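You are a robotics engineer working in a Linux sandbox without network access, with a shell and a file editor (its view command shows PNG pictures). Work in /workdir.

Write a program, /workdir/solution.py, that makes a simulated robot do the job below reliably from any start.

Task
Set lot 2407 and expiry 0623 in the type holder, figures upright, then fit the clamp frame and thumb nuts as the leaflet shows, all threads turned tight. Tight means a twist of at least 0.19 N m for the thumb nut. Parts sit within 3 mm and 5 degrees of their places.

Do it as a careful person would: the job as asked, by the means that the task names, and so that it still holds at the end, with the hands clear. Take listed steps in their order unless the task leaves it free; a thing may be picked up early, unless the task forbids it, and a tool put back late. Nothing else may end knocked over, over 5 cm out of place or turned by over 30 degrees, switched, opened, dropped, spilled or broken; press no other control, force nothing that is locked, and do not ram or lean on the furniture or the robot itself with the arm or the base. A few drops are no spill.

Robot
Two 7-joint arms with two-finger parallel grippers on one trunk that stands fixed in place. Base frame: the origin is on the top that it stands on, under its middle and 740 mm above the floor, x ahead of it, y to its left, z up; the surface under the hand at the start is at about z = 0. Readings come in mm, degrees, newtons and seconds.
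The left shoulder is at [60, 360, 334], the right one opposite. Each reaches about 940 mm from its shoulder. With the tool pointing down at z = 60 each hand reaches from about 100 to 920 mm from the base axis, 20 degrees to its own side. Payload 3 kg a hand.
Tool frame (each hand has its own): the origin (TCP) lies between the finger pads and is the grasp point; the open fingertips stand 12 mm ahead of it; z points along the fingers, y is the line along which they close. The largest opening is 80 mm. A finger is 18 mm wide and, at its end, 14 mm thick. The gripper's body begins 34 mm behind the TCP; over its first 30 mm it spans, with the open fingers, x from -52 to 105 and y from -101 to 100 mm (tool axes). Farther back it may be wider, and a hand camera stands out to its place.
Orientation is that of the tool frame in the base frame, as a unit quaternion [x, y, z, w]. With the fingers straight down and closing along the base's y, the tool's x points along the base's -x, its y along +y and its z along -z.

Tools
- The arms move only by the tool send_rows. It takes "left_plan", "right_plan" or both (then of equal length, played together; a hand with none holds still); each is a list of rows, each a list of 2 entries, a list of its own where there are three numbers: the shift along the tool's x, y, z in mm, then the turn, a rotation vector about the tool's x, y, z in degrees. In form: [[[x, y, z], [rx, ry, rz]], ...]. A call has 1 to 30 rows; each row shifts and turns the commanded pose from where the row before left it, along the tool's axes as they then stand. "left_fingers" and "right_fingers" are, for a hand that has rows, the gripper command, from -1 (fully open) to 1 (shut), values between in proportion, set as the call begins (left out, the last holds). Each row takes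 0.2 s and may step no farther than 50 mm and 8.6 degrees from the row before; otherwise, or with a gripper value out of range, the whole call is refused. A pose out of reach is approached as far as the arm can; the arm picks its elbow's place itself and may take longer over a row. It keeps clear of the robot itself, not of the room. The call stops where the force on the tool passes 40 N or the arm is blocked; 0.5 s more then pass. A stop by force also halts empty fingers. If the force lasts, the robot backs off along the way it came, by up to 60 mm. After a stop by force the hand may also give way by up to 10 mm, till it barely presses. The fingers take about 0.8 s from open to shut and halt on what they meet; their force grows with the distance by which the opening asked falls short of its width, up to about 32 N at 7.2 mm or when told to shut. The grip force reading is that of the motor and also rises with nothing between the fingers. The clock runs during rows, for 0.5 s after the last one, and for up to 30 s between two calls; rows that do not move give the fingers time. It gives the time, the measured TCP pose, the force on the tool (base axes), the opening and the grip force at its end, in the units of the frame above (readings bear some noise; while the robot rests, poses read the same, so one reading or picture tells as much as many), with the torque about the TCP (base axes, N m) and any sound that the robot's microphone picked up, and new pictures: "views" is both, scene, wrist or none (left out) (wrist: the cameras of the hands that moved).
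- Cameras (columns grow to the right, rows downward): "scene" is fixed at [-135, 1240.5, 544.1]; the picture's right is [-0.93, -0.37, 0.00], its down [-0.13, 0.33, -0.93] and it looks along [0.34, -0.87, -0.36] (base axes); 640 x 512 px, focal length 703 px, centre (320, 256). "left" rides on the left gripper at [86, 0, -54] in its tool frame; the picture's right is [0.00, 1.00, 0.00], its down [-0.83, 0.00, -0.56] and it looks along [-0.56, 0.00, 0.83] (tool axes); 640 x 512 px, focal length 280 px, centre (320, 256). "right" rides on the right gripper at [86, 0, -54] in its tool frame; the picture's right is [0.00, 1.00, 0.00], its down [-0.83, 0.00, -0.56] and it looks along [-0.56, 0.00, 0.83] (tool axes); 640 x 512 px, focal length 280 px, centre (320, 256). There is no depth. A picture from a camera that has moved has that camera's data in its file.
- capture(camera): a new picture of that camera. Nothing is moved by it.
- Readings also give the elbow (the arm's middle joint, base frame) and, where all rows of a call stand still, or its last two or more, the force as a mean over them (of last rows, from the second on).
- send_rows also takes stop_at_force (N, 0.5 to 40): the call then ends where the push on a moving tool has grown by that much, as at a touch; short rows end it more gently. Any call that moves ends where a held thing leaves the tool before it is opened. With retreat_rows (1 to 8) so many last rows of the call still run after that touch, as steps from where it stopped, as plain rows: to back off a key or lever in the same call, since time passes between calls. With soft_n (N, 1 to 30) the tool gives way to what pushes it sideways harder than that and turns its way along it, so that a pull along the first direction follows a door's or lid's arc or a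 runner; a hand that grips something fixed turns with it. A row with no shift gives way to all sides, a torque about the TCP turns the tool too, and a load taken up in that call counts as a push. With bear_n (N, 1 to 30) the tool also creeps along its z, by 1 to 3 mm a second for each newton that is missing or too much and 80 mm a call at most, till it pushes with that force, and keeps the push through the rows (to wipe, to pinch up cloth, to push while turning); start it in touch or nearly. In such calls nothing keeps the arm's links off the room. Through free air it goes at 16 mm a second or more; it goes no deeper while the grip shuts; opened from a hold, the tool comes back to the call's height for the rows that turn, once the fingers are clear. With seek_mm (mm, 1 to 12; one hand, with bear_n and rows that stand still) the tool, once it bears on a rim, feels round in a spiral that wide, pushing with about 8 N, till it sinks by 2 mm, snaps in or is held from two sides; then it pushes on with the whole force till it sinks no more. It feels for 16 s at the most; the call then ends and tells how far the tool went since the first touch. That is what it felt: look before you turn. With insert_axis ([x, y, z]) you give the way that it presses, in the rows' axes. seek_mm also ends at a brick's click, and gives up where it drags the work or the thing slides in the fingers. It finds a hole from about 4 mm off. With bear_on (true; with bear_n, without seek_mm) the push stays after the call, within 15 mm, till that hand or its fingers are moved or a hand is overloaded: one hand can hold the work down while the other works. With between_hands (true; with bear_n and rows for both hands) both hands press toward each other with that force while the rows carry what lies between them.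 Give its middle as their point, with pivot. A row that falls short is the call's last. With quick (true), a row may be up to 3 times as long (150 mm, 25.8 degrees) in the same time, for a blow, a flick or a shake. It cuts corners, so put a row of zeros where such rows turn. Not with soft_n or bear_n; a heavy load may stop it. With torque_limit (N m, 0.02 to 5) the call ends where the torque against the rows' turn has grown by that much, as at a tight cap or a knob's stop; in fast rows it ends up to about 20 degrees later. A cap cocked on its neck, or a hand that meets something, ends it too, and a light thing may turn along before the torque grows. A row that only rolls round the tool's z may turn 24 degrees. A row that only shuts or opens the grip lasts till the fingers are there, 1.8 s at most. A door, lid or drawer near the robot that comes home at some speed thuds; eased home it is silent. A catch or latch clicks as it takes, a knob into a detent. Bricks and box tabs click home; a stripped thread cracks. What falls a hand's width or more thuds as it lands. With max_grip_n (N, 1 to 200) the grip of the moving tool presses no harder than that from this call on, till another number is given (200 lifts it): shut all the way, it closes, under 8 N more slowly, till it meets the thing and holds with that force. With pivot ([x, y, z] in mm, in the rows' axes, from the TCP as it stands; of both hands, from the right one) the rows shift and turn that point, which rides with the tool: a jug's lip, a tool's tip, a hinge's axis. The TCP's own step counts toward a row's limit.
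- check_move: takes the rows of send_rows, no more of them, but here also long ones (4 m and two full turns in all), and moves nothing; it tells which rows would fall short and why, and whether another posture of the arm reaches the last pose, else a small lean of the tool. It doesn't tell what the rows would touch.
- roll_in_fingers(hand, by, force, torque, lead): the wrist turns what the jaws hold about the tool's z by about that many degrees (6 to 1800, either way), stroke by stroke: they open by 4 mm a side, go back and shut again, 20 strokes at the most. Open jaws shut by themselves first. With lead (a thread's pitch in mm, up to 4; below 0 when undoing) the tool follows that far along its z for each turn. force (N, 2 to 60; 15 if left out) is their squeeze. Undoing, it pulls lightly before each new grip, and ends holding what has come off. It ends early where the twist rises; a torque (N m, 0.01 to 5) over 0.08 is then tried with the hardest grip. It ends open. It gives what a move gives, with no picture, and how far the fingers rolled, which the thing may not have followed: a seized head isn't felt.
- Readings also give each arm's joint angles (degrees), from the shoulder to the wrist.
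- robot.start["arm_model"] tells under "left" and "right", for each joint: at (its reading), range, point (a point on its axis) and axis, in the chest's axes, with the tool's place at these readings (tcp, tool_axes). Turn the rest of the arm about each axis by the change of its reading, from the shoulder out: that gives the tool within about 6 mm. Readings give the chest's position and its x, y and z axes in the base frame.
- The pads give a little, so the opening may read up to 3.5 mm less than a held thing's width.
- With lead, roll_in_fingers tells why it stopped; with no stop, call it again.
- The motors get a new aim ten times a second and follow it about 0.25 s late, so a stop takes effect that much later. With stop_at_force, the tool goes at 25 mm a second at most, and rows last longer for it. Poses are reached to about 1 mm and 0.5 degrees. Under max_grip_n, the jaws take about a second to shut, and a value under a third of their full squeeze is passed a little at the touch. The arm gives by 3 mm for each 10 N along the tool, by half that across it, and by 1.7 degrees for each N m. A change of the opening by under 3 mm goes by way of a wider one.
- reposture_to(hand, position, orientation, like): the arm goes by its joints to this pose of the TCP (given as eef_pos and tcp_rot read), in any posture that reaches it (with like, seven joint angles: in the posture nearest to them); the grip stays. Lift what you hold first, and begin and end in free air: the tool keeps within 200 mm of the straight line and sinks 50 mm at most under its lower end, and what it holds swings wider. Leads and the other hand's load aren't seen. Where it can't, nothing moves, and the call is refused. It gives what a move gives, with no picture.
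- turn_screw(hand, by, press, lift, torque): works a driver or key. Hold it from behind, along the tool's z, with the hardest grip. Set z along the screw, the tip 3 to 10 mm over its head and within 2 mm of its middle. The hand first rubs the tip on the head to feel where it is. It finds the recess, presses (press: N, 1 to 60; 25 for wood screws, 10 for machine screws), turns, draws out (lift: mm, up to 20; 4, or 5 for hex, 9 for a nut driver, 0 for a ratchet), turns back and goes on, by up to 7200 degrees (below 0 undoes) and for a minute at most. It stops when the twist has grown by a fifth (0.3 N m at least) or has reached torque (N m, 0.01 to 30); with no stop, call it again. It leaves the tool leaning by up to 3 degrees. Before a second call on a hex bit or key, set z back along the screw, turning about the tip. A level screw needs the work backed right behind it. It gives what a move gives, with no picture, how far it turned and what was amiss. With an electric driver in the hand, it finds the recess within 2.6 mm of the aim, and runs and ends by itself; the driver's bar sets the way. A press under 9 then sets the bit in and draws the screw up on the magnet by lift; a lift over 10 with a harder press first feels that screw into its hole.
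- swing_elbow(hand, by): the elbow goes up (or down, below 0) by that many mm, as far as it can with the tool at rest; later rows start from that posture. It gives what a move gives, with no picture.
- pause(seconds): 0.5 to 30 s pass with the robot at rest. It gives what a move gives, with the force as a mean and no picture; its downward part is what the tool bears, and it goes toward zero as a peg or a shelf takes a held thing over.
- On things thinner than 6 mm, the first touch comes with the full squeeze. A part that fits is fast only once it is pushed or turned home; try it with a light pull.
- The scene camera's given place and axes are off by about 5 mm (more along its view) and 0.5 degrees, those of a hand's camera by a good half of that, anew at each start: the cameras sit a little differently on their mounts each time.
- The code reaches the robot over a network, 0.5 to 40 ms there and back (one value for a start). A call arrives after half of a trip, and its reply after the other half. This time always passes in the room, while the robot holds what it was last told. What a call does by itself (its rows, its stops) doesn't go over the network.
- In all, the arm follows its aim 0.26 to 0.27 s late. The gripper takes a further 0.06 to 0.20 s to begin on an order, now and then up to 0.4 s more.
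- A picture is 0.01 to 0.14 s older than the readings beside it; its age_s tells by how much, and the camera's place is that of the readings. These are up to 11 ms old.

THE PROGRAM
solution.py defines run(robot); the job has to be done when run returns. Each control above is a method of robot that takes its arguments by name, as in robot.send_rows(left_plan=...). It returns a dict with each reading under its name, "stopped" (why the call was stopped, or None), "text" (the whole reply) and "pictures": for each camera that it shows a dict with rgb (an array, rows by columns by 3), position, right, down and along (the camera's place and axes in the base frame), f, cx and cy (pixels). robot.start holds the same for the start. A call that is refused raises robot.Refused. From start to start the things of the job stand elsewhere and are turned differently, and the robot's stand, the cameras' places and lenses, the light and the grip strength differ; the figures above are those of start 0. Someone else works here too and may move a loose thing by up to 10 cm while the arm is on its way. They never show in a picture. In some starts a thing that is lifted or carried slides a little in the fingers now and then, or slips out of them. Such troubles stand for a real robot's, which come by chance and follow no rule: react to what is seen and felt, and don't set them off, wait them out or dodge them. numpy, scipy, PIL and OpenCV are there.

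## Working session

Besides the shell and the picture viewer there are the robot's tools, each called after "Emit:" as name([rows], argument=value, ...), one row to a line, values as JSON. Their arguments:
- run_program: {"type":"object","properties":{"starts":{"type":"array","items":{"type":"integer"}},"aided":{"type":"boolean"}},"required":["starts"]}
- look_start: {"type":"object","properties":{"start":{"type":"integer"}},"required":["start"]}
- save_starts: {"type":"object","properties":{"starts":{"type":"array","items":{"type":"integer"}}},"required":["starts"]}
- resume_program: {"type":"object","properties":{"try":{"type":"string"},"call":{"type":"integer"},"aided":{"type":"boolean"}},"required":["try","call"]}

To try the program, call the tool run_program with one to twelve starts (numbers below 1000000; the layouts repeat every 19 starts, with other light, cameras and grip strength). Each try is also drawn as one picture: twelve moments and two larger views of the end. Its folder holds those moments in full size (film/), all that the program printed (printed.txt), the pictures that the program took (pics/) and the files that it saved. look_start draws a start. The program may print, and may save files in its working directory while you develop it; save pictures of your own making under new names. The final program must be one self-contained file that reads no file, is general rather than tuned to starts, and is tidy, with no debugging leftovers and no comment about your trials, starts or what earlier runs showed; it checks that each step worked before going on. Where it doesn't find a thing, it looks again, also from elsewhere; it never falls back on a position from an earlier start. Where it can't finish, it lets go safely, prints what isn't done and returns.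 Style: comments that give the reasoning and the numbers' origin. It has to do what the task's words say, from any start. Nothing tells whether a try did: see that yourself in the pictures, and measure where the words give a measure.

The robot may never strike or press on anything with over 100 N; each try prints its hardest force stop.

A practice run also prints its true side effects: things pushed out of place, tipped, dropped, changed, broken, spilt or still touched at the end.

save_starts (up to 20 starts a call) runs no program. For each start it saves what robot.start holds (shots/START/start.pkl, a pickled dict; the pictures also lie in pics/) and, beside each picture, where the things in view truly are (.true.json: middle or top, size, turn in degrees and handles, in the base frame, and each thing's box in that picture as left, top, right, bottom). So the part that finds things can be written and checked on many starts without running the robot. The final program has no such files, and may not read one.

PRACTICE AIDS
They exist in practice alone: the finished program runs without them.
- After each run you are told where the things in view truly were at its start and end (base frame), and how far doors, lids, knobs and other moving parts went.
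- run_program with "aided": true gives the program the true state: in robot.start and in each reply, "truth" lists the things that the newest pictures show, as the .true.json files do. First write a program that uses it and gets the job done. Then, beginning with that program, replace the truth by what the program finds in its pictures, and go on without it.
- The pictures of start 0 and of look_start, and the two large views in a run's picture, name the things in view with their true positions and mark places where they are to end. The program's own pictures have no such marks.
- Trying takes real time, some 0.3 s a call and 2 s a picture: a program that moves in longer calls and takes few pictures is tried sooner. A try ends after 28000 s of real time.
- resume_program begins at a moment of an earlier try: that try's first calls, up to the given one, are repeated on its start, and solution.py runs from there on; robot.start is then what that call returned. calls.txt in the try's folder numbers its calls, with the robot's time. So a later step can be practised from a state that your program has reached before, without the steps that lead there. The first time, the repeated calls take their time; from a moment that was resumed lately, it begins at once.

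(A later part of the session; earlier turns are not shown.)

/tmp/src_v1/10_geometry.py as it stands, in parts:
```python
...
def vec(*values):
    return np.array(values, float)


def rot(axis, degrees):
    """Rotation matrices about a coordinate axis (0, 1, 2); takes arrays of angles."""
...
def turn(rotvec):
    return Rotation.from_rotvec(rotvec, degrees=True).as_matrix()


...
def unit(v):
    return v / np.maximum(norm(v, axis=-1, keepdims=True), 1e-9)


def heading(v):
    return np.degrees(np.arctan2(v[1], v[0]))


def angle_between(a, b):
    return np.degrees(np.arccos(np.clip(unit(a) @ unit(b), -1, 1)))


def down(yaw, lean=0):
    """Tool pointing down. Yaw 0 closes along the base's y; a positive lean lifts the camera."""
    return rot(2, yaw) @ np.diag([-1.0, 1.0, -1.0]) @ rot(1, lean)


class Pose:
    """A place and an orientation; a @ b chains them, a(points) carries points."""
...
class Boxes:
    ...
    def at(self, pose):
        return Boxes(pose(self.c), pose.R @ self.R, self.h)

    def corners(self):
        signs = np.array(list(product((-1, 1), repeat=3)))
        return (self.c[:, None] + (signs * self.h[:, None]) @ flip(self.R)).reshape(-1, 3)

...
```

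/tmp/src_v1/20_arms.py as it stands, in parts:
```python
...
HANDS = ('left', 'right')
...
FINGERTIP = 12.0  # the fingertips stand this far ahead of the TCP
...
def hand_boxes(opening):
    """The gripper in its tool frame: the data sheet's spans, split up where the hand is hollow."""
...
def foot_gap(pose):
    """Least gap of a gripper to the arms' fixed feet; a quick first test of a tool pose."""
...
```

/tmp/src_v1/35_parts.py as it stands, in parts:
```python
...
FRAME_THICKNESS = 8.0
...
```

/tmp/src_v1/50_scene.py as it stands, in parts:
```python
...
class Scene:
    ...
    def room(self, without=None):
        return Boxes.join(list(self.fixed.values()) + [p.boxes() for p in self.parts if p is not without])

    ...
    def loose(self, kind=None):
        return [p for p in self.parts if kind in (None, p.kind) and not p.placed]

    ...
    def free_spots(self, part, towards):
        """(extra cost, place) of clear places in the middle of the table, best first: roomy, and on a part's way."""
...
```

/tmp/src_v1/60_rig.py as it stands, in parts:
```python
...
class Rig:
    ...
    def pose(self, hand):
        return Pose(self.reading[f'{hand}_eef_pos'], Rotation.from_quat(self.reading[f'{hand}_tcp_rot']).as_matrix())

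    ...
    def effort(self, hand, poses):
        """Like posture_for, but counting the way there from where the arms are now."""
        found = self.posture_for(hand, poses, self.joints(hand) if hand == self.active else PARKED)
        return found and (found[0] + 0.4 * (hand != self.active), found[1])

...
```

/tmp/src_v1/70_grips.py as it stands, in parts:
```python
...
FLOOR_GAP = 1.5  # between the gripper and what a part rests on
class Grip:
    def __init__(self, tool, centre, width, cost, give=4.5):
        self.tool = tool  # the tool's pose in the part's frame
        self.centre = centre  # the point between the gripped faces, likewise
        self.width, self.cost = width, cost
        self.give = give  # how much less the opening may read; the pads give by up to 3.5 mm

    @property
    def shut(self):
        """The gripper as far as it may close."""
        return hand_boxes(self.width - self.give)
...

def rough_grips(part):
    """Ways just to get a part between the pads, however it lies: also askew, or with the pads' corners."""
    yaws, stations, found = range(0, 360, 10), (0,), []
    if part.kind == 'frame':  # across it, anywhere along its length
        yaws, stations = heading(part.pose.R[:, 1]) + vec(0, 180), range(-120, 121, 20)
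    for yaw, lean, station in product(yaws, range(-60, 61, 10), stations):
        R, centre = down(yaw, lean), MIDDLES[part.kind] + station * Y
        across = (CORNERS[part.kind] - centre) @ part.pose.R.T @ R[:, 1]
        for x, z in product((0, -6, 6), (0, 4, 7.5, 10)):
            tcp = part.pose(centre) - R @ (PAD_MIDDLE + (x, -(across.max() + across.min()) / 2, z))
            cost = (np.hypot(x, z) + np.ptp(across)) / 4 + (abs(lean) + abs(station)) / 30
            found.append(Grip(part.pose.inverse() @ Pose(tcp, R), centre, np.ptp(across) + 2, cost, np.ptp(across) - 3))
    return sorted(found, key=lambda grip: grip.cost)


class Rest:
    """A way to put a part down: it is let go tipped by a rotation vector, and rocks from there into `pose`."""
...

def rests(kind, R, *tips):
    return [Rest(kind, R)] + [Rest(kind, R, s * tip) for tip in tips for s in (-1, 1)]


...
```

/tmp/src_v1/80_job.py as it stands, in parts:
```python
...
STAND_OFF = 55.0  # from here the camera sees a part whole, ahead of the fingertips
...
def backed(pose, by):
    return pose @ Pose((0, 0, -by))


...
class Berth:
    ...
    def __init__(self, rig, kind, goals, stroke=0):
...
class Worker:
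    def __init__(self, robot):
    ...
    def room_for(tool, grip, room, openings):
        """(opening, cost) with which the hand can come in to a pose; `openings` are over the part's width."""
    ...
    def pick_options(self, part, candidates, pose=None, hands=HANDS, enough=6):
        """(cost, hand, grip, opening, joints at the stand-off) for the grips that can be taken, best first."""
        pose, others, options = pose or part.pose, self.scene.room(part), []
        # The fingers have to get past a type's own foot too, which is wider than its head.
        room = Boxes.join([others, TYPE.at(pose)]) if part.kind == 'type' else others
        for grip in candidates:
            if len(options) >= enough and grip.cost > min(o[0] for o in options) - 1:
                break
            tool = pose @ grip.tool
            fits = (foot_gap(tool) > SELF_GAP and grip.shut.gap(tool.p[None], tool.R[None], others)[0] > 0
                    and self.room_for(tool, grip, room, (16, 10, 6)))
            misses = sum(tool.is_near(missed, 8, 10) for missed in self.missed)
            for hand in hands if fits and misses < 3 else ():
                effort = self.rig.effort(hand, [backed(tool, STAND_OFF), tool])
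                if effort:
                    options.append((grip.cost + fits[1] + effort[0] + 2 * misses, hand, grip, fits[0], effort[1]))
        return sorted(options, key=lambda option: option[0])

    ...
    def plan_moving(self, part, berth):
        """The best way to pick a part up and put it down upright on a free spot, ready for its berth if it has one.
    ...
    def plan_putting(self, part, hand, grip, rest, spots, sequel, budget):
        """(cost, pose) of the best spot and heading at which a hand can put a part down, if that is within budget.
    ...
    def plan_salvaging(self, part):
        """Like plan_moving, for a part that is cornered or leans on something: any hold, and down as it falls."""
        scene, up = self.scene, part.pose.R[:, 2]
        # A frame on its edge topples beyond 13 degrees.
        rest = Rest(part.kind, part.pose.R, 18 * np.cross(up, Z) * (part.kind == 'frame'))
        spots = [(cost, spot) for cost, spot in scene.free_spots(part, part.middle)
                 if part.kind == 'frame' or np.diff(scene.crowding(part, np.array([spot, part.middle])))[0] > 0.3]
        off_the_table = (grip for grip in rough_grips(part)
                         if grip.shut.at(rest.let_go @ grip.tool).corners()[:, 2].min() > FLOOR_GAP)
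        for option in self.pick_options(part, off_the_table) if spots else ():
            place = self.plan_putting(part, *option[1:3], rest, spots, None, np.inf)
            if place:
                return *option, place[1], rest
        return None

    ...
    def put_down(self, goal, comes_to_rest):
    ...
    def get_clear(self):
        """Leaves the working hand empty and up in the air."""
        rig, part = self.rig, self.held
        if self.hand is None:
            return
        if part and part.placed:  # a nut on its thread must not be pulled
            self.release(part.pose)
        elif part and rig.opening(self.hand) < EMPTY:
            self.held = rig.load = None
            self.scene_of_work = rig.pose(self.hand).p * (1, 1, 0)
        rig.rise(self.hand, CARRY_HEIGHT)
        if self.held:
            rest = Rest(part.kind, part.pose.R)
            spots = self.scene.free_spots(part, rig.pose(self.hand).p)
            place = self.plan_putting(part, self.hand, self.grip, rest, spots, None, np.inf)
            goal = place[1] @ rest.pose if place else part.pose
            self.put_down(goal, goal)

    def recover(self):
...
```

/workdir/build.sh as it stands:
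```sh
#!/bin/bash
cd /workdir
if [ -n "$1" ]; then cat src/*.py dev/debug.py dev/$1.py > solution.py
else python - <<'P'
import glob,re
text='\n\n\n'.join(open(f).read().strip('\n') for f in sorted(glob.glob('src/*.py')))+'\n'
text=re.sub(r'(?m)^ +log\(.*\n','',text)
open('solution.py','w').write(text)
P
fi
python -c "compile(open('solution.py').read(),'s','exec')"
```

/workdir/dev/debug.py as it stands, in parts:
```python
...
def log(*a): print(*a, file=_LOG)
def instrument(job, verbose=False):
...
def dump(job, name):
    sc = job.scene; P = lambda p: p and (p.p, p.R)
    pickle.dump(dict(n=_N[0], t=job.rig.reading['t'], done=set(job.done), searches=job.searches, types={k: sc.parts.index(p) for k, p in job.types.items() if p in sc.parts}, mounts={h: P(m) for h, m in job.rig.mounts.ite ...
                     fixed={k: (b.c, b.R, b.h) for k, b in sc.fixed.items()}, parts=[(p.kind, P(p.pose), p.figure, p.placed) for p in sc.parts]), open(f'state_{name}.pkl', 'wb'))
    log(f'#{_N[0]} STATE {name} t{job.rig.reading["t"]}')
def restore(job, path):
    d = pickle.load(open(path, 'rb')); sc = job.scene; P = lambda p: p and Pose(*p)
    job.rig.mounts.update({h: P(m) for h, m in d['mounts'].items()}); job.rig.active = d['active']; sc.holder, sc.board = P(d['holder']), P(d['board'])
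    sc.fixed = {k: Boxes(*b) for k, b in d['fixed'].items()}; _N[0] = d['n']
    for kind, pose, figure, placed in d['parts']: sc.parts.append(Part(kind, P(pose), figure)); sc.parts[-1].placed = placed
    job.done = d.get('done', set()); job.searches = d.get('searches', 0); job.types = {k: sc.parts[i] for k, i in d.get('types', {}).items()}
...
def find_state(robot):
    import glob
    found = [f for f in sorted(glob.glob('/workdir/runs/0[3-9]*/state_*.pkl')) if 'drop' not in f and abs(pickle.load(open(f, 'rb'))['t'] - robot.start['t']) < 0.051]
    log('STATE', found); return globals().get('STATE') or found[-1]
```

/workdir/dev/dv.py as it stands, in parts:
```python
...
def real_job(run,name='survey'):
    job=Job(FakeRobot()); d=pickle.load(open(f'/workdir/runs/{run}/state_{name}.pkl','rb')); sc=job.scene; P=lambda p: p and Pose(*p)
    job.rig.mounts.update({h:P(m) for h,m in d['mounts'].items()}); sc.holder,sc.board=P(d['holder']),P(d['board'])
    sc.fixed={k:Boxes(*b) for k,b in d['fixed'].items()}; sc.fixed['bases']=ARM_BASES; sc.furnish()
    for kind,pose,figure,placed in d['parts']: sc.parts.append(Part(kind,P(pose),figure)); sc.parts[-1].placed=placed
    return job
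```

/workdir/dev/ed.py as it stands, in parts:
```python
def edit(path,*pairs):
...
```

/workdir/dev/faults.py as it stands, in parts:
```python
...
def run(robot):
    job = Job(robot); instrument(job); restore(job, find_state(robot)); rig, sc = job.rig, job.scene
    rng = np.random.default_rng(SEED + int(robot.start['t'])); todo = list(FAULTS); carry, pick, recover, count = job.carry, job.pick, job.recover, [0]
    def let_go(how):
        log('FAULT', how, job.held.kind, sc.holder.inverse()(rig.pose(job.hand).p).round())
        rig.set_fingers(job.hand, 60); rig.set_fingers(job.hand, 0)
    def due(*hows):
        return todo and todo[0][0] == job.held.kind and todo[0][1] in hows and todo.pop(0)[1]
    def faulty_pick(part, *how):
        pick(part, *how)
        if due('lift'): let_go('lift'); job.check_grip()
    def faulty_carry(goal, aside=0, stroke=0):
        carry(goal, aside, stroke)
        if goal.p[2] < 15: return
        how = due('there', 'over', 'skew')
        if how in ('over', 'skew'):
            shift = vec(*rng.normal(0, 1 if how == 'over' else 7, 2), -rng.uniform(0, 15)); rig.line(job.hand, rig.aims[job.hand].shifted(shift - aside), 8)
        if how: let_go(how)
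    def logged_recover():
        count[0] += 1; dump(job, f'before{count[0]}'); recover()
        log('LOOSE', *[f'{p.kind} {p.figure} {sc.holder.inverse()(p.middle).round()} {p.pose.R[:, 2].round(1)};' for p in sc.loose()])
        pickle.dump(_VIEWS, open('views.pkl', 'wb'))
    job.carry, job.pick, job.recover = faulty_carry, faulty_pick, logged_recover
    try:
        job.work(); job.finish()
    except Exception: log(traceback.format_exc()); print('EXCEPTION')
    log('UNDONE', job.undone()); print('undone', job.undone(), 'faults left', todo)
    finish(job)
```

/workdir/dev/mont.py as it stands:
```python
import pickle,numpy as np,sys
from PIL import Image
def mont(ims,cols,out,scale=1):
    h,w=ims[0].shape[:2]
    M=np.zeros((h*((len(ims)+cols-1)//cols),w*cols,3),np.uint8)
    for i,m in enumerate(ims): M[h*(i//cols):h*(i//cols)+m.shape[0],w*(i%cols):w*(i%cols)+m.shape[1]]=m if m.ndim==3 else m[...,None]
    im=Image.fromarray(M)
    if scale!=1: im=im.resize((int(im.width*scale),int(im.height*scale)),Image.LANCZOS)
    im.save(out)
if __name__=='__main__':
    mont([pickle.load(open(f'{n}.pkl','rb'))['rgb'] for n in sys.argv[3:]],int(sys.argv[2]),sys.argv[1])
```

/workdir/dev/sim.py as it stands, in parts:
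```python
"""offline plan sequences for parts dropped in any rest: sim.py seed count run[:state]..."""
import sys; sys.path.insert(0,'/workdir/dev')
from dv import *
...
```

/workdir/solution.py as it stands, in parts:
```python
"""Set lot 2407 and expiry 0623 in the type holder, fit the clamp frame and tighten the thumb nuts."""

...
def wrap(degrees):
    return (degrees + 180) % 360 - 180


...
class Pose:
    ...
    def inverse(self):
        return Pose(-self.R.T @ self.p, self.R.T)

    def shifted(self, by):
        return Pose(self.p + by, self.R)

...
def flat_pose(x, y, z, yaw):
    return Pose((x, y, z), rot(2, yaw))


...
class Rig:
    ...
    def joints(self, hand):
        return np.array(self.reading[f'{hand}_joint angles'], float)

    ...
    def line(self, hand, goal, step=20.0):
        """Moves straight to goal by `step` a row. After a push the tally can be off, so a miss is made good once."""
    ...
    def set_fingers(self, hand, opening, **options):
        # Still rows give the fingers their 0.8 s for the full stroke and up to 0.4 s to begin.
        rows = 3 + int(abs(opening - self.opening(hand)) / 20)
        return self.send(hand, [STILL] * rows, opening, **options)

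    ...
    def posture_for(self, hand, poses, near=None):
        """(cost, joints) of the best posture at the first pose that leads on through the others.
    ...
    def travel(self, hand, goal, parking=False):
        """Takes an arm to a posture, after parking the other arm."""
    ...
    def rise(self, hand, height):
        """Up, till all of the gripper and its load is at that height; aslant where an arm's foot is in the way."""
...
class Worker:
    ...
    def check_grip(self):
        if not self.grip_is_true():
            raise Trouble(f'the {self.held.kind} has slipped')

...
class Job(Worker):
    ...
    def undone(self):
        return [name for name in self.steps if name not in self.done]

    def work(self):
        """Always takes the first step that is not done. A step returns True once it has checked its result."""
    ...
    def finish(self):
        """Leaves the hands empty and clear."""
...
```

```bash
cd /workdir; cat > /tmp/e.py <<'P'
import sys; sys.path.insert(0,'/workdir/dev')
from ed import edit
edit('70_grips.py',
("""    def __init__(self, tool, centre, width, cost, give=4.5):""","""    def __init__(self, tool, centre, width, cost, give=4.5, spares=(16, 10, 6)):"""),
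("""the pads give by up to 3.5 mm

    @property
    def shut""","""the pads give by up to 3.5 mm
        self.spares = spares  # how much wider than the part the fingers may come in, best first

    @property
    def shut"""),
("""def rough_grips(part):""",'''def rail_grips():
    """Ways to hold the frame by one rail, where there is no room beside it. A finger has 3.8 mm of play in a window."""
    found = []
    for x, y, depth in product((-13.4, 13.4), (-60, -40, -22, 22, 40, 60), (6, 4.5, 3)):
        for yaw, lean, roll in product((-90, 90), (0, -15, 15), (0, -7, 7)):
            pinch = Pose((x, y, FRAME_THICKNESS - depth / 2), rot(1, roll) @ down(yaw, lean))
            cost = 16 - depth + abs(roll) / 7 + (abs(lean) + abs(y)) / 30  # as dear as a middling rough grip
            found.append(Grip(pinch @ Pose((0, 0, depth / 2 - FINGERTIP)), pinch.p, 9.0, cost, spares=(4,)))
    return found


def rough_grips(part):'''),
("""        yaws, stations = heading(part.pose.R[:, 1]) + vec(0, 180), range(-120, 121, 20)""",
 """        yaws, stations, found = heading(part.pose.R[:, 1]) + vec(0, 180), range(-120, 121, 20), rail_grips()"""),
("""def rests(kind, R, *tips):""",'''def as_it_lay(part):
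    """The way to put a part down without turning it. But a tilted frame falls flat, from anything under 77 degrees."""
    up = part.pose.R[:, 2]
    slant, axis = angle_between(up, Z) * (part.kind == 'frame'), unit(np.cross(Z, up))
    return Rest(part.kind, turn(-slant * axis) @ part.pose.R, min(slant, 72) * axis)


def rests(kind, R, *tips):'''))
edit('80_job.py',
("self.room_for(tool, grip, room, (16, 10, 6)))","self.room_for(tool, grip, room, grip.spares))"),
("""        scene, up = self.scene, part.pose.R[:, 2]
        # A frame on its edge topples beyond 13 degrees.
        rest = Rest(part.kind, part.pose.R, 18 * np.cross(up, Z) * (part.kind == 'frame'))
""","""        scene, rest = self.scene, as_it_lay(part)
"""),
("""            rest = Rest(part.kind, part.pose.R)
            spots = self.scene.free_spots(part, rig.pose(self.hand).p)
            place = self.plan_putting(part, self.hand, self.grip, rest, spots, None, np.inf)
            goal = place[1] @ rest.pose if place else part.pose
            self.put_down(goal, goal)
""","""            rest, spots = as_it_lay(part), self.scene.free_spots(part, rig.pose(self.hand).p)
            place = self.plan_putting(part, self.hand, self.grip, rest, spots, None, np.inf)
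            self.put_down(*((place[1] @ rest.let_go, place[1] @ rest.pose) if place else (part.pose, part.pose)))
"""))
P
python /tmp/e.py
cat > /tmp/t.py <<'P'
import sys,time; sys.path.insert(0,'/workdir/dev')
from dv import *
for run in ('043_start82','043_start90','031_start64','031_start65'):
    job=real_job(run,'frame'); sc=job.scene; fr=sc.loose('frame')[0]; print(run,sc.holder.p)
    for x,z,roll in ((37,8,0),(45,4.3,14),(40,5,14),(52,0,0),(62,0,0),(70,0,0),(-37,8,0),(-45,8,0),(-58,4.3,-14),(-65,0,0),(-78,0,0)):
        if x==37: continue
        fr.pose=sc.holder@Pose((x,0,z),rot(1,roll)); t=time.time()
        m=job.plan_moving(fr,None) if 0 else None
        p=job.plan_salvaging(fr)
        print('  ',x,roll, p and (round(p[0],1),p[1],round(p[2].width),p[2].centre,p[5].p,round(p[5].yaw)), round(time.time()-t,1))
P
python /tmp/t.py
```

```text
043_start82 [ 210.07 -199.97    0.  ]
   45 14 (np.float64(14.2), 'left', 9, array([13.4 , 22.  ,  5.75]), array([ 340., -285.,    0.]), 0) 1.1
   40 14 (np.float64(14.2), 'left', 9, array([13.4 , 22.  ,  5.75]), array([265., 135.,   0.]), -60) 1.2
   52 0 (np.float64(11.7), 'left', 9, array([13.4, 22. ,  5. ]), array([ 340., -285.,    0.]), -30) 0.4
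   62 0 (np.float64(11.7), 'left', 9, array([13.4, 22. ,  5. ]), array([ 340., -285.,    0.]), -30) 0.4
   70 0 (np.float64(11.7), 'left', 9, array([13.4, 22. ,  5. ]), array([ 340., -285.,    0.]), -30) 0.5
   -37 0 (np.float64(11.8), 'left', 9, array([-13.4,  22. ,   5. ]), array([ 280., -375.,    0.]), -60) 0.5
   -45 0 (np.float64(11.8), 'left', 9, array([-13.4,  22. ,   5. ]), array([ 280., -375.,    0.]), -60) 0.5
   -58 -14 (np.float64(12.8), 'left', 9, array([13.4, 40. ,  5. ]), array([265., 135.,   0.]), 120) 0.6
   -65 0 (np.float64(12.0), 'left', 9, array([-13.4,  22. ,   5. ]), array([ 280., -375.,    0.]), -60) 0.5
   -78 0 (np.float64(12.3), 'left', 9, array([-13.4,  22. ,   5. ]), array([ 280., -375.,    0.]), -60) 0.5
043_start90 [259.93 -50.14   0.  ]
   45 14 (np.float64(14.2), 'left', 9, array([ 13.4 , -22.  ,   5.75]), array([355., -45.,   0.]), 0) 1.0
   40 14 (np.float64(14.2), 'left', 9, array([ 13.4 , -22.  ,   5.75]), array([355., -45.,   0.]), 0) 1.1
   52 0 (np.float64(11.7), 'left', 9, array([ 13.4, -22. ,   5. ]), array([355., -45.,   0.]), 0) 0.4
   62 0 (np.float64(11.7), 'left', 9, array([ 13.4, -22. ,   5. ]), array([355., -45.,   0.]), 0) 0.4
   70 0 (np.float64(11.7), 'left', 9, array([-13.4, -22. ,   5. ]), array([355., -45.,   0.]), 0) 0.4
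   -37 0 (np.float64(11.8), 'left', 9, array([-13.4, -22. ,   5. ]), array([355., -45.,   0.]), 0) 0.4
   -45 0 (np.float64(11.8), 'left', 9, array([-13.4, -22. ,   5. ]), array([355., -45.,   0.]), 0) 0.4
   -58 -14 (np.float64(12.0), 'left', 9, array([ 13.4, -22. ,   5. ]), array([355., -45.,   0.]), 180) 0.4
   -65 0 (np.float64(11.9), 'left', 9, array([-13.4, -22. ,   5. ]), array([355., -45.,   0.]), 0) 0.4
   -78 0 (np.float64(11.9), 'left', 9, array([-13.4, -22. ,   5. ]), array([355., -45.,   0.]), 0) 0.4
031_start64 [259.97  50.06   0.  ]
   45 14 (np.float64(14.2), 'right', 9, array([ 13.4 , -22.  ,   5.75]), array([400.,  75.,   0.]), -30) 1.1
   40 14 (np.float64(14.2), 'right', 9, array([ 13.4 , -22.  ,   5.75]), array([400.,  75.,   0.]), -30) 0.9
   52 0 (np.float64(11.7), 'right', 9, array([ 13.4, -22. ,   5. ]), array([400.,  75.,   0.]), 30) 0.3
   62 0 (np.float64(11.7), 'right', 9, array([ 13.4, -22. ,   5. ]), array([400.,  75.,   0.]), 30) 0.3
   70 0 (np.float64(11.7), 'right', 9, array([-13.4,  22. ,   5. ]), array([400.,  15.,   0.]), 30) 0.3
   -37 0 (np.float64(11.8), 'right', 9, array([-13.4,  22. ,   5. ]), array([400.,  75.,   0.]), 150) 0.3
   -45 0 (np.float64(11.8), 'right', 9, array([-13.4,  22. ,   5. ]), array([400.,  75.,   0.]), 150) 0.3
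   -58 -14 (np.float64(12.0), 'right', 9, array([13.4, 22. ,  5. ]), array([400.,  75.,   0.]), 150) 0.3
   -65 0 (np.float64(11.9), 'right', 9, array([-13.4,  22. ,   5. ]), array([400.,  75.,   0.]), 150) 0.3
   -78 0 (np.float64(11.9), 'right', 9, array([-13.4,  22. ,   5. ]), array([400.,  75.,   0.]), 150) 0.3
031_start65 [260.02  49.99   0.  ]
   45 14 (np.float64(14.2), 'right', 9, array([ 13.4 , -22.  ,   5.75]), array([ 220., -180.,    0.]), -150) 1.4
   40 14 (np.float64(14.2), 'right', 9, array([ 13.4 , -22.  ,   5.75]), array([ 220., -180.,    0.]), -150) 1.6
   52 0 (np.float64(11.7), 'right', 9, array([ 13.4, -22. ,   5. ]), array([ 265., -270.,    0.]), 60) 0.5
   62 0 (np.float64(11.7), 'right', 9, array([ 13.4, -22. ,   5. ]), array([ 265., -270.,    0.]), 60) 0.5
   70 0 (np.float64(11.7), 'left', 9, array([ 13.4, -22. ,   5. ]), array([ 220., -180.,    0.]), 30) 0.4
   -37 0 (np.float64(11.8), 'right', 9, array([-13.4,  22. ,   5. ]), array([ 220., -180.,    0.]), -150) 0.5
   -45 0 (np.float64(11.8), 'right', 9, array([-13.4,  22. ,   5. ]), array([ 220., -180.,    0.]), -150) 0.5
   -58 -14 (np.float64(12.0), 'right', 9, array([13.4, 22. ,  5. ]), array([ 220., -180.,    0.]), 30) 0.5
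   -65 0 (np.float64(11.9), 'right', 9, array([-13.4,  22. ,   5. ]), array([ 220., -180.,    0.]), -150) 0.5
   -78 0 (np.float64(11.9), 'right', 9, array([-13.4,  22. ,   5. ]), array([ 220., -180.,    0.]), -150) 0.5
```

```bash
cd /workdir; cat > dev/frames.py <<'P'
# resumes at the frame step and drops the frame again and again beside the holder
DROPS = []
class Ready(BaseException): pass
def run(robot):
    global TRIES
    TRIES = 9
    job = Job(robot); instrument(job); restore(job, find_state(robot)); rig, sc = job.rig, job.scene
    for name in list(job.steps)[-2:]: del job.steps[name]
    recover, count, seat = job.recover, [0], job.seat
    def true_frame():
        for v in _VIEWS[::-1][:3]:
            for t in v['truth'] or ():
                if 'clamp frame' in t['name']: return sc.holder.inverse()(np.array(t['centre'], float)).round(1), t['yaw'], t['tilt']
    def logged_recover():
        count[0] += 1; dump(job, f'before{count[0]}'); recover(); dump(job, f'after{count[0]}')
        log('LOOSE', *[f'{sc.holder.inverse()(p.middle).round(1)} {wrap(p.pose.yaw - sc.holder.yaw):.0f} {p.pose.R[:, 2].round(2)};' for p in sc.loose('frame')], 'TRUE', true_frame())
        pickle.dump(_VIEWS, open('views.pkl', 'wb'))
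    def ready(goal, *a): raise Ready(goal)
    job.recover, job.seat = logged_recover, ready
    try:
        for drop in DROPS + [None]:
            if drop is None: job.seat = seat
            try:
                job.work(); log('ENDED', job.undone()); break
            except Ready as r: goal = r.args[0]
            x, y, z, yaw = drop
            target = sc.holder @ flat_pose(x, y, z, yaw + wrap(goal.yaw - sc.holder.yaw))
            log('DROP', drop)
            try:
                tool = target @ job.inside.inverse()
                rig.travel(job.hand, rig.posture_for(job.hand, [tool.shifted((85 - z) * Z), tool], rig.joints(job.hand))[1]); rig.line(job.hand, tool, 10)
                rig.set_fingers(job.hand, 60); rig.rise(job.hand, 90); rig.set_fingers(job.hand, 0); job.check_grip()
            except Exception as e: log('   ', repr(e)); job.recover()
        job.finish()
    except Exception: log(traceback.format_exc()); print('EXCEPTION')
    log('UNDONE', job.undone()); print('undone', job.undone())
    finish(job)
P
./build.sh frames; cat >> solution.py <<'P'
DROPS=[(47,0,56,0),(-66,0,56,0),(-42,5,56,0),(58,0,56,2),(30,0,72,0),(-30,0,72,0),(20,0,72,3),(-20,10,72,-3)]
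STATE='/workdir/runs/043_start90/state_frame.pkl'
P
```

```text
(no output)
```

Emit:
resume_program(try="043_start90", call=218, aided=true)

```text
start 90: the program ran to its end; ended at 1016 s after 318 calls; force stops 0; side effects: none; picture: runs/047_start90/film.png
truly, at the start (base frame, mm): figure two type middle [410.0, -111.0, 14.0], turned 15.0 degrees; figure four type middle [348.0, 27.0, 14.0], turned -87.0 degrees; figure zero type middle [471.0, 310.0, 14.0], turned 119.0 degrees; figure seven type middle [550.0, 205.0, 14.0], turned -67.0 degrees; figure zero type middle [266.0, 229.0, 14.0], turned 30.0 degrees; figure six type middle [396.0, -24.0, 14.0], turned 179.0 degrees; figure two type middle [173.0, 64.0, 14.0], turned -9.0 degrees; figure three type middle [453.0, 45.0, 14.0], turned 164.0 degrees; blue clamp frame middle [422.0, -296.0, 18.0], turned -90.0 degrees; thumb nut middle [257.0, -301.0, 9.0], turned 106.0 degrees; thumb nut middle [347.0, -245.0, 9.0], turned 163.0 degrees; figure one type middle [390.0, 241.0, 22.0], turned -90.0 degrees; code leaflet middle [590.0, -93.0, 133.0], turned -93.0 degrees; type board middle [365.0, 225.0, 7.0], turned -90.0 degrees; figure five type middle [340.0, 241.0, 22.0], turned -90.0 degrees; figure eight type middle [340.0, 145.0, 22.0], turned -90.0 degrees
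truly, at the end (base frame, mm): figure two type middle [260.0, 23.0, 34.0], turned -90.0 degrees; figure four type middle [260.0, 4.0, 34.0], turned -90.0 degrees; figure zero type middle [260.0, -15.0, 34.0], turned 90.0 degrees; figure seven type middle [260.0, -35.0, 34.0], turned -90.0 degrees; figure zero type middle [260.0, -66.0, 34.0], turned 90.0 degrees; figure six type middle [260.0, -85.0, 34.0], turned -90.0 degrees; figure two type middle [260.0, -104.0, 34.0], turned -90.0 degrees; figure three type middle [260.0, -122.0, 34.0], turned -90.0 degrees; blue clamp frame middle [260.0, -51.0, 36.0], turned -90.0 degrees; thumb nut middle [257.0, -301.0, 9.0], turned 106.0 degrees; thumb nut middle [347.0, -245.0, 9.0], turned 163.0 degrees
the clamp frame: the frame is not as it was put down
undone []
```

```bash
cd /workdir; grep -v "photo\|confirm\|offset" runs/047_start90/log.txt | cut -c1-260
```

```text
STATE []
== the clamp frame
fit plans
move plan frame None [ 422.9  -296.17   18.  ] [0. 0. 1.] (np.float64(4.5), 'left', 36, '', array([355., -90.,   0.]), [0, 0], 0)
gripped 35.6 36.3 [-0.18  0.06 -0.6 ]
in hand frame 0.74 0.77 2 [-0.83 -0.06  0.23] [-0.   -0.26 -0.02] 35.6
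#205 t456.6 send_rows {'stop_at_force': 3} p [354.4 -45.7  14.1] F [-0.5  0.  -0.1] T [0.05 0.07 0.  ] gap 35.6 | stopped in row 10 (left hand): the force on the tool changed by as much as was asked; the commanded pose now lies on the row's line, as far along 
== the clamp frame
fit plans 0.3 left [354. -91.   4.] lean 0
gripped 35.4 35.5 [ 0.51  0.17 -0.8 ]
DROP (47, 0, 56, 0)
    Trouble('the frame has slipped')
#220 STATE before1 t484.4
frame fits [0.58 0.85 0.43] [0.11 0.7  0.16]
#225 STATE after1 t493.8
LOOSE [52.2  0.4  4. ] -1 [0. 0. 1.]; TRUE (array([52.1,  0.2,  4. ]), -91.0, 0)
== the clamp frame
fit plans
move plan frame None [312.17 -49.74   4.  ] [0. 0. 1.] None
move plan frame None [312.17 -49.74   4.  ] [0. 0. 1.] (np.float64(11.1), 'left', 9, '', array([355., -45.,   0.]), [0, 0], 0)
gripped 8.4 35.8 [-0.07 -0.2  -0.5 ]
in hand frame 0.65 0.69 2 [-0.14 -0.1   0.2 ] [-0.   -0.35 -0.02] 8.3
#237 t532.3 send_rows {'stop_at_force': 3} p [368.4 -23.3  15.1] F [-0.4 -0.3 -1.5] T [ 0.02 -0.04 -0.02] gap 8.3 | stopped in row 9 (left hand): the force on the tool changed by as much as was asked; the commanded pose now lies on the row's line, as far along
== the clamp frame
fit plans 0.2 left [353. -45.   4.] lean 0
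gripped 35.6 35.6 [ 0.96  0.25 -0.3 ]
DROP (-66, 0, 56, 0)
    Trouble('the frame has slipped')
#252 STATE before2 t557.0
frame fits [0.59 0.85 0.45] [0.12 0.67 0.14]
#257 STATE after2 t565.9
LOOSE [-67.5  -0.3   4. ] 1 [0. 0. 1.]; TRUE (array([-67.9,   0.1,   4. ]), -89.0, 0)
== the clamp frame
fit plans
move plan frame None [192.46 -50.4    4.  ] [0. 0. 1.] None
move plan frame None [192.46 -50.4    4.  ] [0. 0. 1.] (np.float64(11.2), 'left', 9, '', array([355., -45.,   0.]), [0, 0], 0)
gripped 8.4 35.7 [0.02 0.35 0.2 ]
in hand frame 0.69 0.69 2 [-0.62  0.01  0.32] [-0.   -0.    0.03] 8.4
#270 t600.6 send_rows {'stop_at_force': 3} p [341.9 -66.2  13.7] F [-0.1 -0.5 -0.3] T [-0.02  0.06 -0.01] gap 8.4 | stopped in row 10 (left hand): the force on the tool changed by as much as was asked; the commanded pose now lies on the row's line, as far alon
== the clamp frame
fit plans 0.2 left [358. -44.   4.] lean 0
gripped 35.7 35.7 [ 0.01  0.26 -0.4 ]
DROP (-42, 5, 56, 0)
    Trouble('the frame has slipped')
#285 STATE before3 t624.9
frame fits [0.63 0.92 0.46] [0.13 0.69 0.07]
#290 STATE after3 t633.9
LOOSE [-70.    3.8   4. ] 2 [0. 0. 1.]; TRUE (array([-69.9,   4.1,   4. ]), -88.0, 0)
== the clamp frame
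fit plans
move plan frame None [189.97 -46.3    4.  ] [0. 0. 1.] None
move plan frame None [189.97 -46.3    4.  ] [0. 0. 1.] (np.float64(11.2), 'left', 9, '', array([355., -45.,   0.]), [0, 0], 0)
gripped 8.4 36.5 [-0.78  0.66 -0.1 ]
in hand frame 0.66 0.66 2 [-1.03 -0.01  0.54] [-0.   -0.01  0.02] 8.3
#303 t672.2 send_rows {'stop_at_force': 3} p [342.4 -66.6  14.2] F [-0.2  0.8  1.2] T [-0.18  0.03 -0.01] gap 8.3 | stopped in row 10 (left hand): the force on the tool changed by as much as was asked; the commanded pose now lies on the row's line, as far alon
TROUBLE the frame is not as it was put down 
#306 STATE before4 t676.2
#312 STATE after4 t685.9
LOOSE [98.9  6.2  4. ] 2 [0. 0. 1.]; TRUE (array([99.1,  6.2,  4. ]), -87.0, 0)
== the clamp frame
fit plans 0.3 left [359. -44.   4.] lean 0
gripped 35.8 35.5 [0.07 0.16 0.3 ]
DROP (58, 0, 56, 2)
    Trouble('the frame has slipped')
#324 STATE before5 t707.5
frame fits [0.6  0.91 0.41] [0.12 0.6  0.1  0.54 0.55 0.53 0.53 0.54 0.55 0.53 0.42 0.12 0.08 0.08 0.13]
#329 STATE after5 t716.1
LOOSE [57.6  0.   4. ] 2 [0. 0. 1.]; TRUE (array([57.1,  0.2,  4. ]), -88.0, 0)
== the clamp frame
fit plans
move plan frame None [317.49 -50.14   4.  ] [0. 0. 1.] None
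move plan frame None [317.49 -50.14   4.  ] [0. 0. 1.] (np.float64(11.0), 'left', 9, '', array([355., -45.,   0.]), [0, 0], 0)
gripped 8.3 36.2 [-0.13 -0.35 -0.4 ]
in hand frame 0.6 0.68 152 [-0.4  -0.03  0.24] [ 0.   -0.26  0.06] 8.3
#341 t758.0 send_rows {'stop_at_force': 3} p [369.7 -66.1  14.4] F [-0.9 -0.4  0. ] T [ 0.22 -0.01 -0.03] gap 8.3 | stopped in row 10 (left hand): the force on the tool changed by as much as was asked; the commanded pose now lies on the row's line, as far alon
== the clamp frame
fit plans 0.2 left [353. -45.   4.] lean 0
gripped 35.2 36.2 [-0.63  0.03 -1.  ]
DROP (30, 0, 72, 0)
    Trouble('the frame has slipped')
#356 STATE before6 t781.7
frame fits [0.59 0.9  0.47] [0.17 0.66 0.12]
#361 STATE after6 t790.7
LOOSE [73.6 -1.3  4. ] -2 [0. 0. 1.]; TRUE (array([74.1, -0.8,  4. ]), -92.0, 180)
== the clamp frame
fit plans 0.3 left [334. -51.   4.] lean 0
gripped 35.7 36.0 [-0.58  0.12  0.2 ]
DROP (-30, 0, 72, 0)
    Trouble('the frame has slipped')
#373 STATE before7 t824.5
frame fits [0.63 0.91 0.4 ] [0.07 0.74 0.06]
#378 STATE after7 t833.2
LOOSE [-77.9  -0.4   4. ] 3 [0. 0. 1.]; TRUE (array([-77.9,   0.1,   4. ]), -87.0, 0)
== the clamp frame
fit plans
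move plan frame None [182.04 -50.52   4.  ] [0. 0. 1.] None
move plan frame None [182.04 -50.52   4.  ] [0. 0. 1.] (np.float64(11.2), 'left', 9, '', array([355., -45.,   0.]), [0, 0], 0)
gripped 8.5 35.8 [ 0.37 -0.18  0.5 ]
in hand frame 0.67 0.67 2 [-0.09 -0.01  0.35] [-0.    0.01  0.  ] 8.5
#390 t871.6 send_rows {'stop_at_force': 3} p [342.8 -67.7  13.8] F [-1.   0.   1.2] T [-0.24  0.03 -0.05] gap 8.5 | stopped in row 9 (left hand): the force on the tool changed by as much as was asked; the commanded pose now lies on the row's line, as far along
== the clamp frame
fit plans 0.2 left [356. -45.   4.] lean 0
gripped 35.4 36.3 [-0.23  0.73 -0.3 ]
DROP (20, 0, 72, 3)
    Trouble('the frame has slipped')
#405 STATE before8 t895.6
frame fits [0.55 0.8  0.5 ] [0.27 0.79 0.17]
#410 STATE after8 t904.8
LOOSE [74.1  5.8  4. ] 4 [0. 0. 1.]; TRUE (array([74.1,  6.2,  4. ]), -86.0, 180)
== the clamp frame
fit plans 0.3 left [334. -44.   4.] lean 0
#415 t925.9 send_rows {'stop_at_force': 6} p [333.5 -44.   13.2] F [-0.6 -0.5  0.2] T [-0.02  0.07 -0.01] gap 52.1 | stopped in row 15 (left hand): the force on the tool changed by as much as was asked; the commanded pose now lies on the row's line, as far alo
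gripped 35.7 36.1 [0.27 0.27 0.2 ]
DROP (-20, 10, 72, -3)
    Trouble('the frame has slipped')
#422 STATE before9 t936.7
frame fits [0.6  0.81 0.39] [0.08 0.75 0.06]
#427 STATE after9 t945.7
LOOSE [-71.7  14.9   4. ] -0 [0. 0. 1.]; TRUE (array([-71.9,  15.1,   4. ]), -90.0, 0)
== the clamp frame
fit plans
move plan frame None [188.25 -35.23   4.  ] [0. 0. 1.] None
move plan frame None [188.25 -35.23   4.  ] [0. 0. 1.] (np.float64(11.2), 'left', 9, '', array([355., -30.,   0.]), [0, 0], 0)
gripped 8.7 36.2 [-0.36  0.12  0.  ]
in hand frame 0.65 0.65 2 [-0.89 -0.01  0.42] [-0. -0. -0.] 8.7
#440 t982.7 send_rows {'stop_at_force': 3} p [341.4 -51.3  13.9] F [-0.9  1.6  0. ] T [-0.13 -0.01 -0.03] gap 8.7 | stopped in row 10 (left hand): the force on the tool changed by as much as was asked; the commanded pose now lies on the row's line, as far alon
== the clamp frame
fit plans 0.2 left [358. -29.   4.] lean 0
gripped 35.5 35.9 [ 0.18 -0.63 -0.  ]
in hand frame 0.67 0.67 2 [ 0.38 -0.06  0.16] [ 0.   -0.05  0.02] 35.5
line missed [-0.19  1.01 -3.5 ]  right_elbow: [-84.0, -405.7, 623.9] left joints allow a turn about the tool's z of: [230.0, -150.0] chest position: [-0.2, -0.0, 334.3] chest axes: [[1.0, 0.0, 0.0], [0.0, 1.0, 0.0], [0.0, 0.0, 1.0]]
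sits frame None 0.81 [-0.14 -1.14 -0.42] [-0.25 -0.11 -0.19] 1.0
ENDED []
UNDONE []
cpu 129.866131681
```

```bash
cd /workdir; ./build.sh frames; cat >> solution.py <<'P'
DROPS=[(40,0,54,0),(36,0,54,0),(-36,0,54,0),(33,0,54,0),(-30,0,54,0),(43,0,54,0),(-52,0,54,0),(27,0,54,0),(25,30,60,12),(0,0,72,30),(-20,-40,72,-15),(45,20,60,-8)]
STATE='/workdir/runs/043_start82/state_frame.pkl'
P
```

```text
(no output)
```

Emit:
resume_program(try="043_start82", call=317, aided=true)

```text
start 82: the program ran to its end; ended at 815 s after 101 calls; force stops 0; side effects: none; picture: runs/048_start82/film.png
truly, at the start (base frame, mm): figure four type middle [329.0, 176.0, 14.0], turned -134.0 degrees; figure zero type middle [394.0, -270.0, 14.0], turned -35.0 degrees; figure seven type middle [329.0, -325.0, 14.0], turned 113.0 degrees; figure zero type middle [305.0, -189.0, 14.0], turned 8.0 degrees; figure six type middle [267.0, -60.0, 7.0], turned -33.0 degrees; figure three type middle [263.0, -157.0, 14.0], turned -39.0 degrees; blue clamp frame middle [283.0, -498.0, 18.0], turned -71.0 degrees; thumb nut middle [128.0, -258.0, 9.0], turned -4.0 degrees; thumb nut middle [284.0, -250.0, 9.0], turned -102.0 degrees; code leaflet middle [545.0, -175.0, 133.0], turned -91.0 degrees; figure one type middle [364.0, -5.0, 22.0], turned -85.0 degrees; figure eight type middle [322.0, -105.0, 22.0], turned -85.0 degrees; type board middle [340.0, -23.0, 7.0], turned -85.0 degrees; frame rest middle [283.0, -498.0, 7.0], turned -71.0 degrees; figure five type middle [314.0, -9.0, 22.0], turned -85.0 degrees; magnifying glass middle [585.0, -700.0, 9.0], turned -70.0 degrees
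truly, at the end (base frame, mm): figure two type middle [210.0, -127.0, 34.0], turned -90.0 degrees; figure four type middle [210.0, -146.0, 34.0], turned -90.0 degrees; figure zero type middle [210.0, -216.0, 34.0], turned -90.0 degrees; figure seven type middle [210.0, -184.0, 34.0], turned -90.0 degrees; figure zero type middle [210.0, -166.0, 34.0], turned -90.0 degrees; figure six type middle [210.0, -235.0, 34.0], turned -90.0 degrees; figure two type middle [210.0, -254.0, 34.0], turned -90.0 degrees; figure three type middle [210.0, -273.0, 34.0], turned -90.0 degrees; blue clamp frame middle [250.0, -199.0, 9.0], turned 90.0 degrees; thumb nut middle [220.0, 15.0, 9.0], turned -60.0 degrees; thumb nut middle [340.0, -315.0, 9.0], turned -133.0 degrees
the clamp frame: there is no way to take hold of the frame
the clamp frame: there is no way to take hold of the frame
the clamp frame: there is no way to take hold of the frame
the clamp frame: there is no way to take hold of the frame
the clamp frame: there is no way to take hold of the frame
the clamp frame: there is no way to take hold of the frame
the clamp frame: there is no way to take hold of the frame
undone ['the clamp frame']
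```

```bash
cd /workdir; grep -v "photo\|confirm\|offset\|STATE\|^==\|^fit plans$\|None$\|slipped\|stop_at_force': 3" $(ls -d runs/0* | tail -1)/log.txt | cut -c1-200
```

```text
fit plans 5.7 right [ 283. -499.   18.] lean 0
gripped 35.7 21.1 [ 0.14  0.22 -0.5 ]
DROP (40, 0, 54, 0)
REFUSED reposture_to [  14.   17.  -56.  153. -142.  -22.   -7.] [ 28. -50. -39. 164. -28. -10. -55.] reposture_to was refused: it found no way there; nothing moved
REFUSED reposture_to [ 20. -16. -47. 158. -86. -17. -29.] [ 28. -50. -39. 164. -28. -10. -55.] reposture_to was refused: it found no way there; nothing moved
REFUSED reposture_to [ 44. -28. -19. 146. -82.  -5. -65.] [  97.   15.  -67.  155. -144.  -23.  -93.] reposture_to was refused: it found no way there; nothing moved
REFUSED reposture_to [ 44. -28. -19. 146. -82.  -5. -65.] [  70.   -7.  -43.  151. -113.  -14.  -79.] reposture_to was refused: it found no way there; nothing moved
frame fits [0.68 0.78 0.43] [0.2  0.31 0.09 0.67]
LOOSE [39.7  0.3  9. ] -0 [0.28 0.   0.96]; TRUE (array([39.9,  1. ,  9. ]), 90.0, 17)
move plan nut None [ 284.04 -250.56   12.  ] [0. 0. 1.] (np.float64(0.5), 'left', 26, '', array([ 340., -255.,    0.]), [0, 0], 0)
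gripped 25.2 21.2 [-0.04 -0.56  0.4 ]
in hand nut 0.52 0.52 2 [ 0.5  -0.05  0.11] [ 0.   -0.01  0.  ] 25.2
move plan nut None [ 340.18 -255.53   12.  ] [0. 0. 1.] (np.float64(0.9), 'left', 26, '', array([ 340., -315.,    0.]), [0, 0], 0)
gripped 25.2 21.2 [-0.07 -0.17  0.2 ]
in hand nut 0.6 0.6 2 [ 0.55 -0.05  0.07] [-0.   -0.01  0.  ] 25.2
TROUBLE there is no way to take hold of the frame 
LOOSE [39.7  0.7  9. ] -0 [0.28 0.   0.96]; TRUE (array([39.9,  1. ,  9. ]), 90.0, 17)
TROUBLE there is no way to take hold of the frame 
LOOSE [39.6  0.5  9. ] -0 [0.28 0.   0.96]; TRUE (array([39.9,  1. ,  9. ]), 90.0, 17)
TROUBLE there is no way to take hold of the frame 
LOOSE [39.6  0.5  9. ] -0 [0.28 0.   0.96]; TRUE (array([39.9,  1. ,  9. ]), 90.0, 17)
TROUBLE there is no way to take hold of the frame 
LOOSE [39.8  0.4  9. ] -0 [0.28 0.   0.96]; TRUE (array([39.9,  1. ,  9. ]), 90.0, 17)
TROUBLE there is no way to take hold of the frame 
LOOSE [39.7  0.4  9. ] -0 [0.28 0.   0.96]; TRUE (array([39.9,  1. ,  9. ]), 90.0, 17)
TROUBLE there is no way to take hold of the frame 
LOOSE [39.4  0.8  9. ] -0 [0.28 0.   0.96]; TRUE (array([39.9,  1. ,  9. ]), 90.0, 17)
TROUBLE there is no way to take hold of the frame 
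LOOSE [39.8  0.5  9. ] -0 [0.28 0.   0.96]; TRUE (array([39.9,  1. ,  9. ]), 90.0, 17)
ENDED ['the clamp frame']
UNDONE ['the clamp frame']
cpu 47.788802384
```

```bash
cd /workdir; cat > /tmp/t.py <<'P'
import sys,time; sys.path.insert(0,'/workdir/dev')
from dv import *
job=real_job('048_start82','after1'); sc=job.scene; fr=sc.loose('frame')[0]
print(sc.holder.inverse()(fr.middle), fr.pose.R[:,2], fr.pose.yaw)
rest=as_it_lay(fr); others=sc.room(fr)
from collections import Counter
C=Counter(); best={}
for g in rail_grips():
    tool=fr.pose@g.tool
    off=g.shut.at(rest.let_go@g.tool).corners()[:,2].min()
    gap=hand_boxes(13).gap(tool.p[None],tool.R[None],others)[0]
    key=(round(g.centre[0]),round(2*(8-g.centre[2]),1),round(np.degrees(np.arcsin(abs(tool.R[2,1])))))
    if key not in best or gap>best[key][0]: best[key]=(round(gap,1),round(off,1),g.centre[1])
for k in sorted(best): print(k,best[k])
P
python /tmp/t.py
```

```text
[39.74  0.32  8.97] [0.28 0.   0.96] -0.14446182072340613
(-13, np.float64(3.0), 9) (np.float64(-10.8), np.float64(11.1), np.float64(60.0))
(-13, np.float64(3.0), 16) (np.float64(-10.4), np.float64(9.2), np.float64(60.0))
(-13, np.float64(3.0), 23) (np.float64(-9.7), np.float64(7.4), np.float64(60.0))
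(-13, np.float64(4.5), 9) (np.float64(-11.1), np.float64(9.7), np.float64(60.0))
(-13, np.float64(4.5), 16) (np.float64(-10.8), np.float64(7.9), np.float64(40.0))
(-13, np.float64(4.5), 23) (np.float64(-10.2), np.float64(6.1), np.float64(40.0))
(-13, np.float64(6.0), 9) (np.float64(-11.4), np.float64(8.2), np.float64(60.0))
(-13, np.float64(6.0), 16) (np.float64(-11.2), np.float64(6.4), np.float64(60.0))
(-13, np.float64(6.0), 23) (np.float64(-10.7), np.float64(4.6), np.float64(60.0))
(13, np.float64(3.0), 9) (np.float64(2.3), np.float64(3.5), np.float64(60.0))
(13, np.float64(3.0), 16) (np.float64(0.4), np.float64(1.9), np.float64(-22.0))
(13, np.float64(3.0), 23) (np.float64(-1.9), np.float64(0.1), np.float64(-22.0))
(13, np.float64(4.5), 9) (np.float64(1.3), np.float64(2.3), np.float64(-22.0))
(13, np.float64(4.5), 16) (np.float64(-1.1), np.float64(0.4), np.float64(-22.0))
(13, np.float64(4.5), 23) (np.float64(-3.3), np.float64(-1.3), np.float64(-22.0))
(13, np.float64(6.0), 9) (np.float64(-0.2), np.float64(0.8), np.float64(-22.0))
(13, np.float64(6.0), 16) (np.float64(-2.5), np.float64(-1.0), np.float64(-22.0))
(13, np.float64(6.0), 23) (np.float64(-4.8), np.float64(-2.7), np.float64(-22.0))
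```

```bash
cd /workdir; cat >> /tmp/t.py <<'P'
print('---')
G=[g for g in rail_grips() if g.shut.at(rest.let_go@g.tool).corners()[:,2].min()>FLOOR_GAP]
for g in G:
    tool=fr.pose@g.tool
    fits=job.room_for(tool,g,others,g.spares); sh=g.shut.gap(tool.p[None],tool.R[None],others)[0]
    if fits and g.centre[1] in (22,60): print(g.centre,tool.R[:,2],round(tool.yaw),fits,round(foot_gap(tool)),round(sh,1),[ (e:=job.rig.effort(h,[backed(tool,STAND_OFF),tool])) and round(e[0],1) for h in HANDS])
opts=job.pick_options(fr,G); print(len(opts))
spots=sc.free_spots(fr,fr.middle); print(spots[:4])
for o in opts[:3]:
    g=o[2]; print(o[0],o[1],g.centre,job.plan_putting(fr,o[1],g,rest,spots,None,np.inf))
    goal=flat_pose(*spots[0][1],0)@rest.let_go; tool=goal@g.tool
    print('   ',hand_boxes(25).at(tool).corners()[:,2].min())
P
python /tmp/t.py | sed -n '/---/,$p'
```

```text
---
[13.4  22.    5.75] [-0.16 -0.   -0.99] 90 (13.0, 0.0) 124 1.9 [np.float64(0.9), np.float64(2.8)]
[13.4  22.    5.75] [-0.16 -0.   -0.99] -90 (13.0, 0.0) 124 1.9 [np.float64(1.1), np.float64(2.2)]
[13.4 22.   6.5] [-0.16 -0.   -0.99] 90 (13.0, 0.0) 124 3.3 [np.float64(0.9), np.float64(2.8)]
[13.4 22.   6.5] [-0.16 -0.   -0.99] -90 (13.0, 0.0) 124 3.3 [np.float64(1.1), np.float64(2.2)]
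[13.4  60.    5.75] [-0.16 -0.   -0.99] 90 (13.0, 0.0) 155 1.8 [np.float64(0.9), np.float64(2.7)]
[13.4  60.    5.75] [-0.16 -0.   -0.99] -90 (13.0, 0.0) 153 1.8 [np.float64(1.2), np.float64(1.3)]
[13.4 60.   6.5] [-0.16 -0.   -0.99] 90 (13.0, 0.0) 155 3.2 [np.float64(0.9), np.float64(2.8)]
[13.4 60.   6.5] [-0.16 -0.   -0.99] -90 (13.0, 0.0) 153 3.2 [np.float64(1.2), np.float64(1.3)]
6
[(np.float64(0.0), array([ 295., -180.,    0.])), (np.float64(0.016063377417195213), array([ 310., -330.,    0.])), (np.float64(1.3670917532474323), array([ 340., -210.,    0.])), (np.float64(1.3836538893952688), array([ 340., -375.,    0.]))]
14.217000471826436 left [ 13.4  -22.     5.75] None
    0.6112352530111256
14.400231967275893 left [ 13.4  -22.     5.75] None
    0.6112352530111256
15.715845815396637 left [ 13.4 -22.    6.5] (np.float64(2.1349407086660546), <dv.Pose object at 0x7f00dedaf110>)
    2.0701660695595745
```

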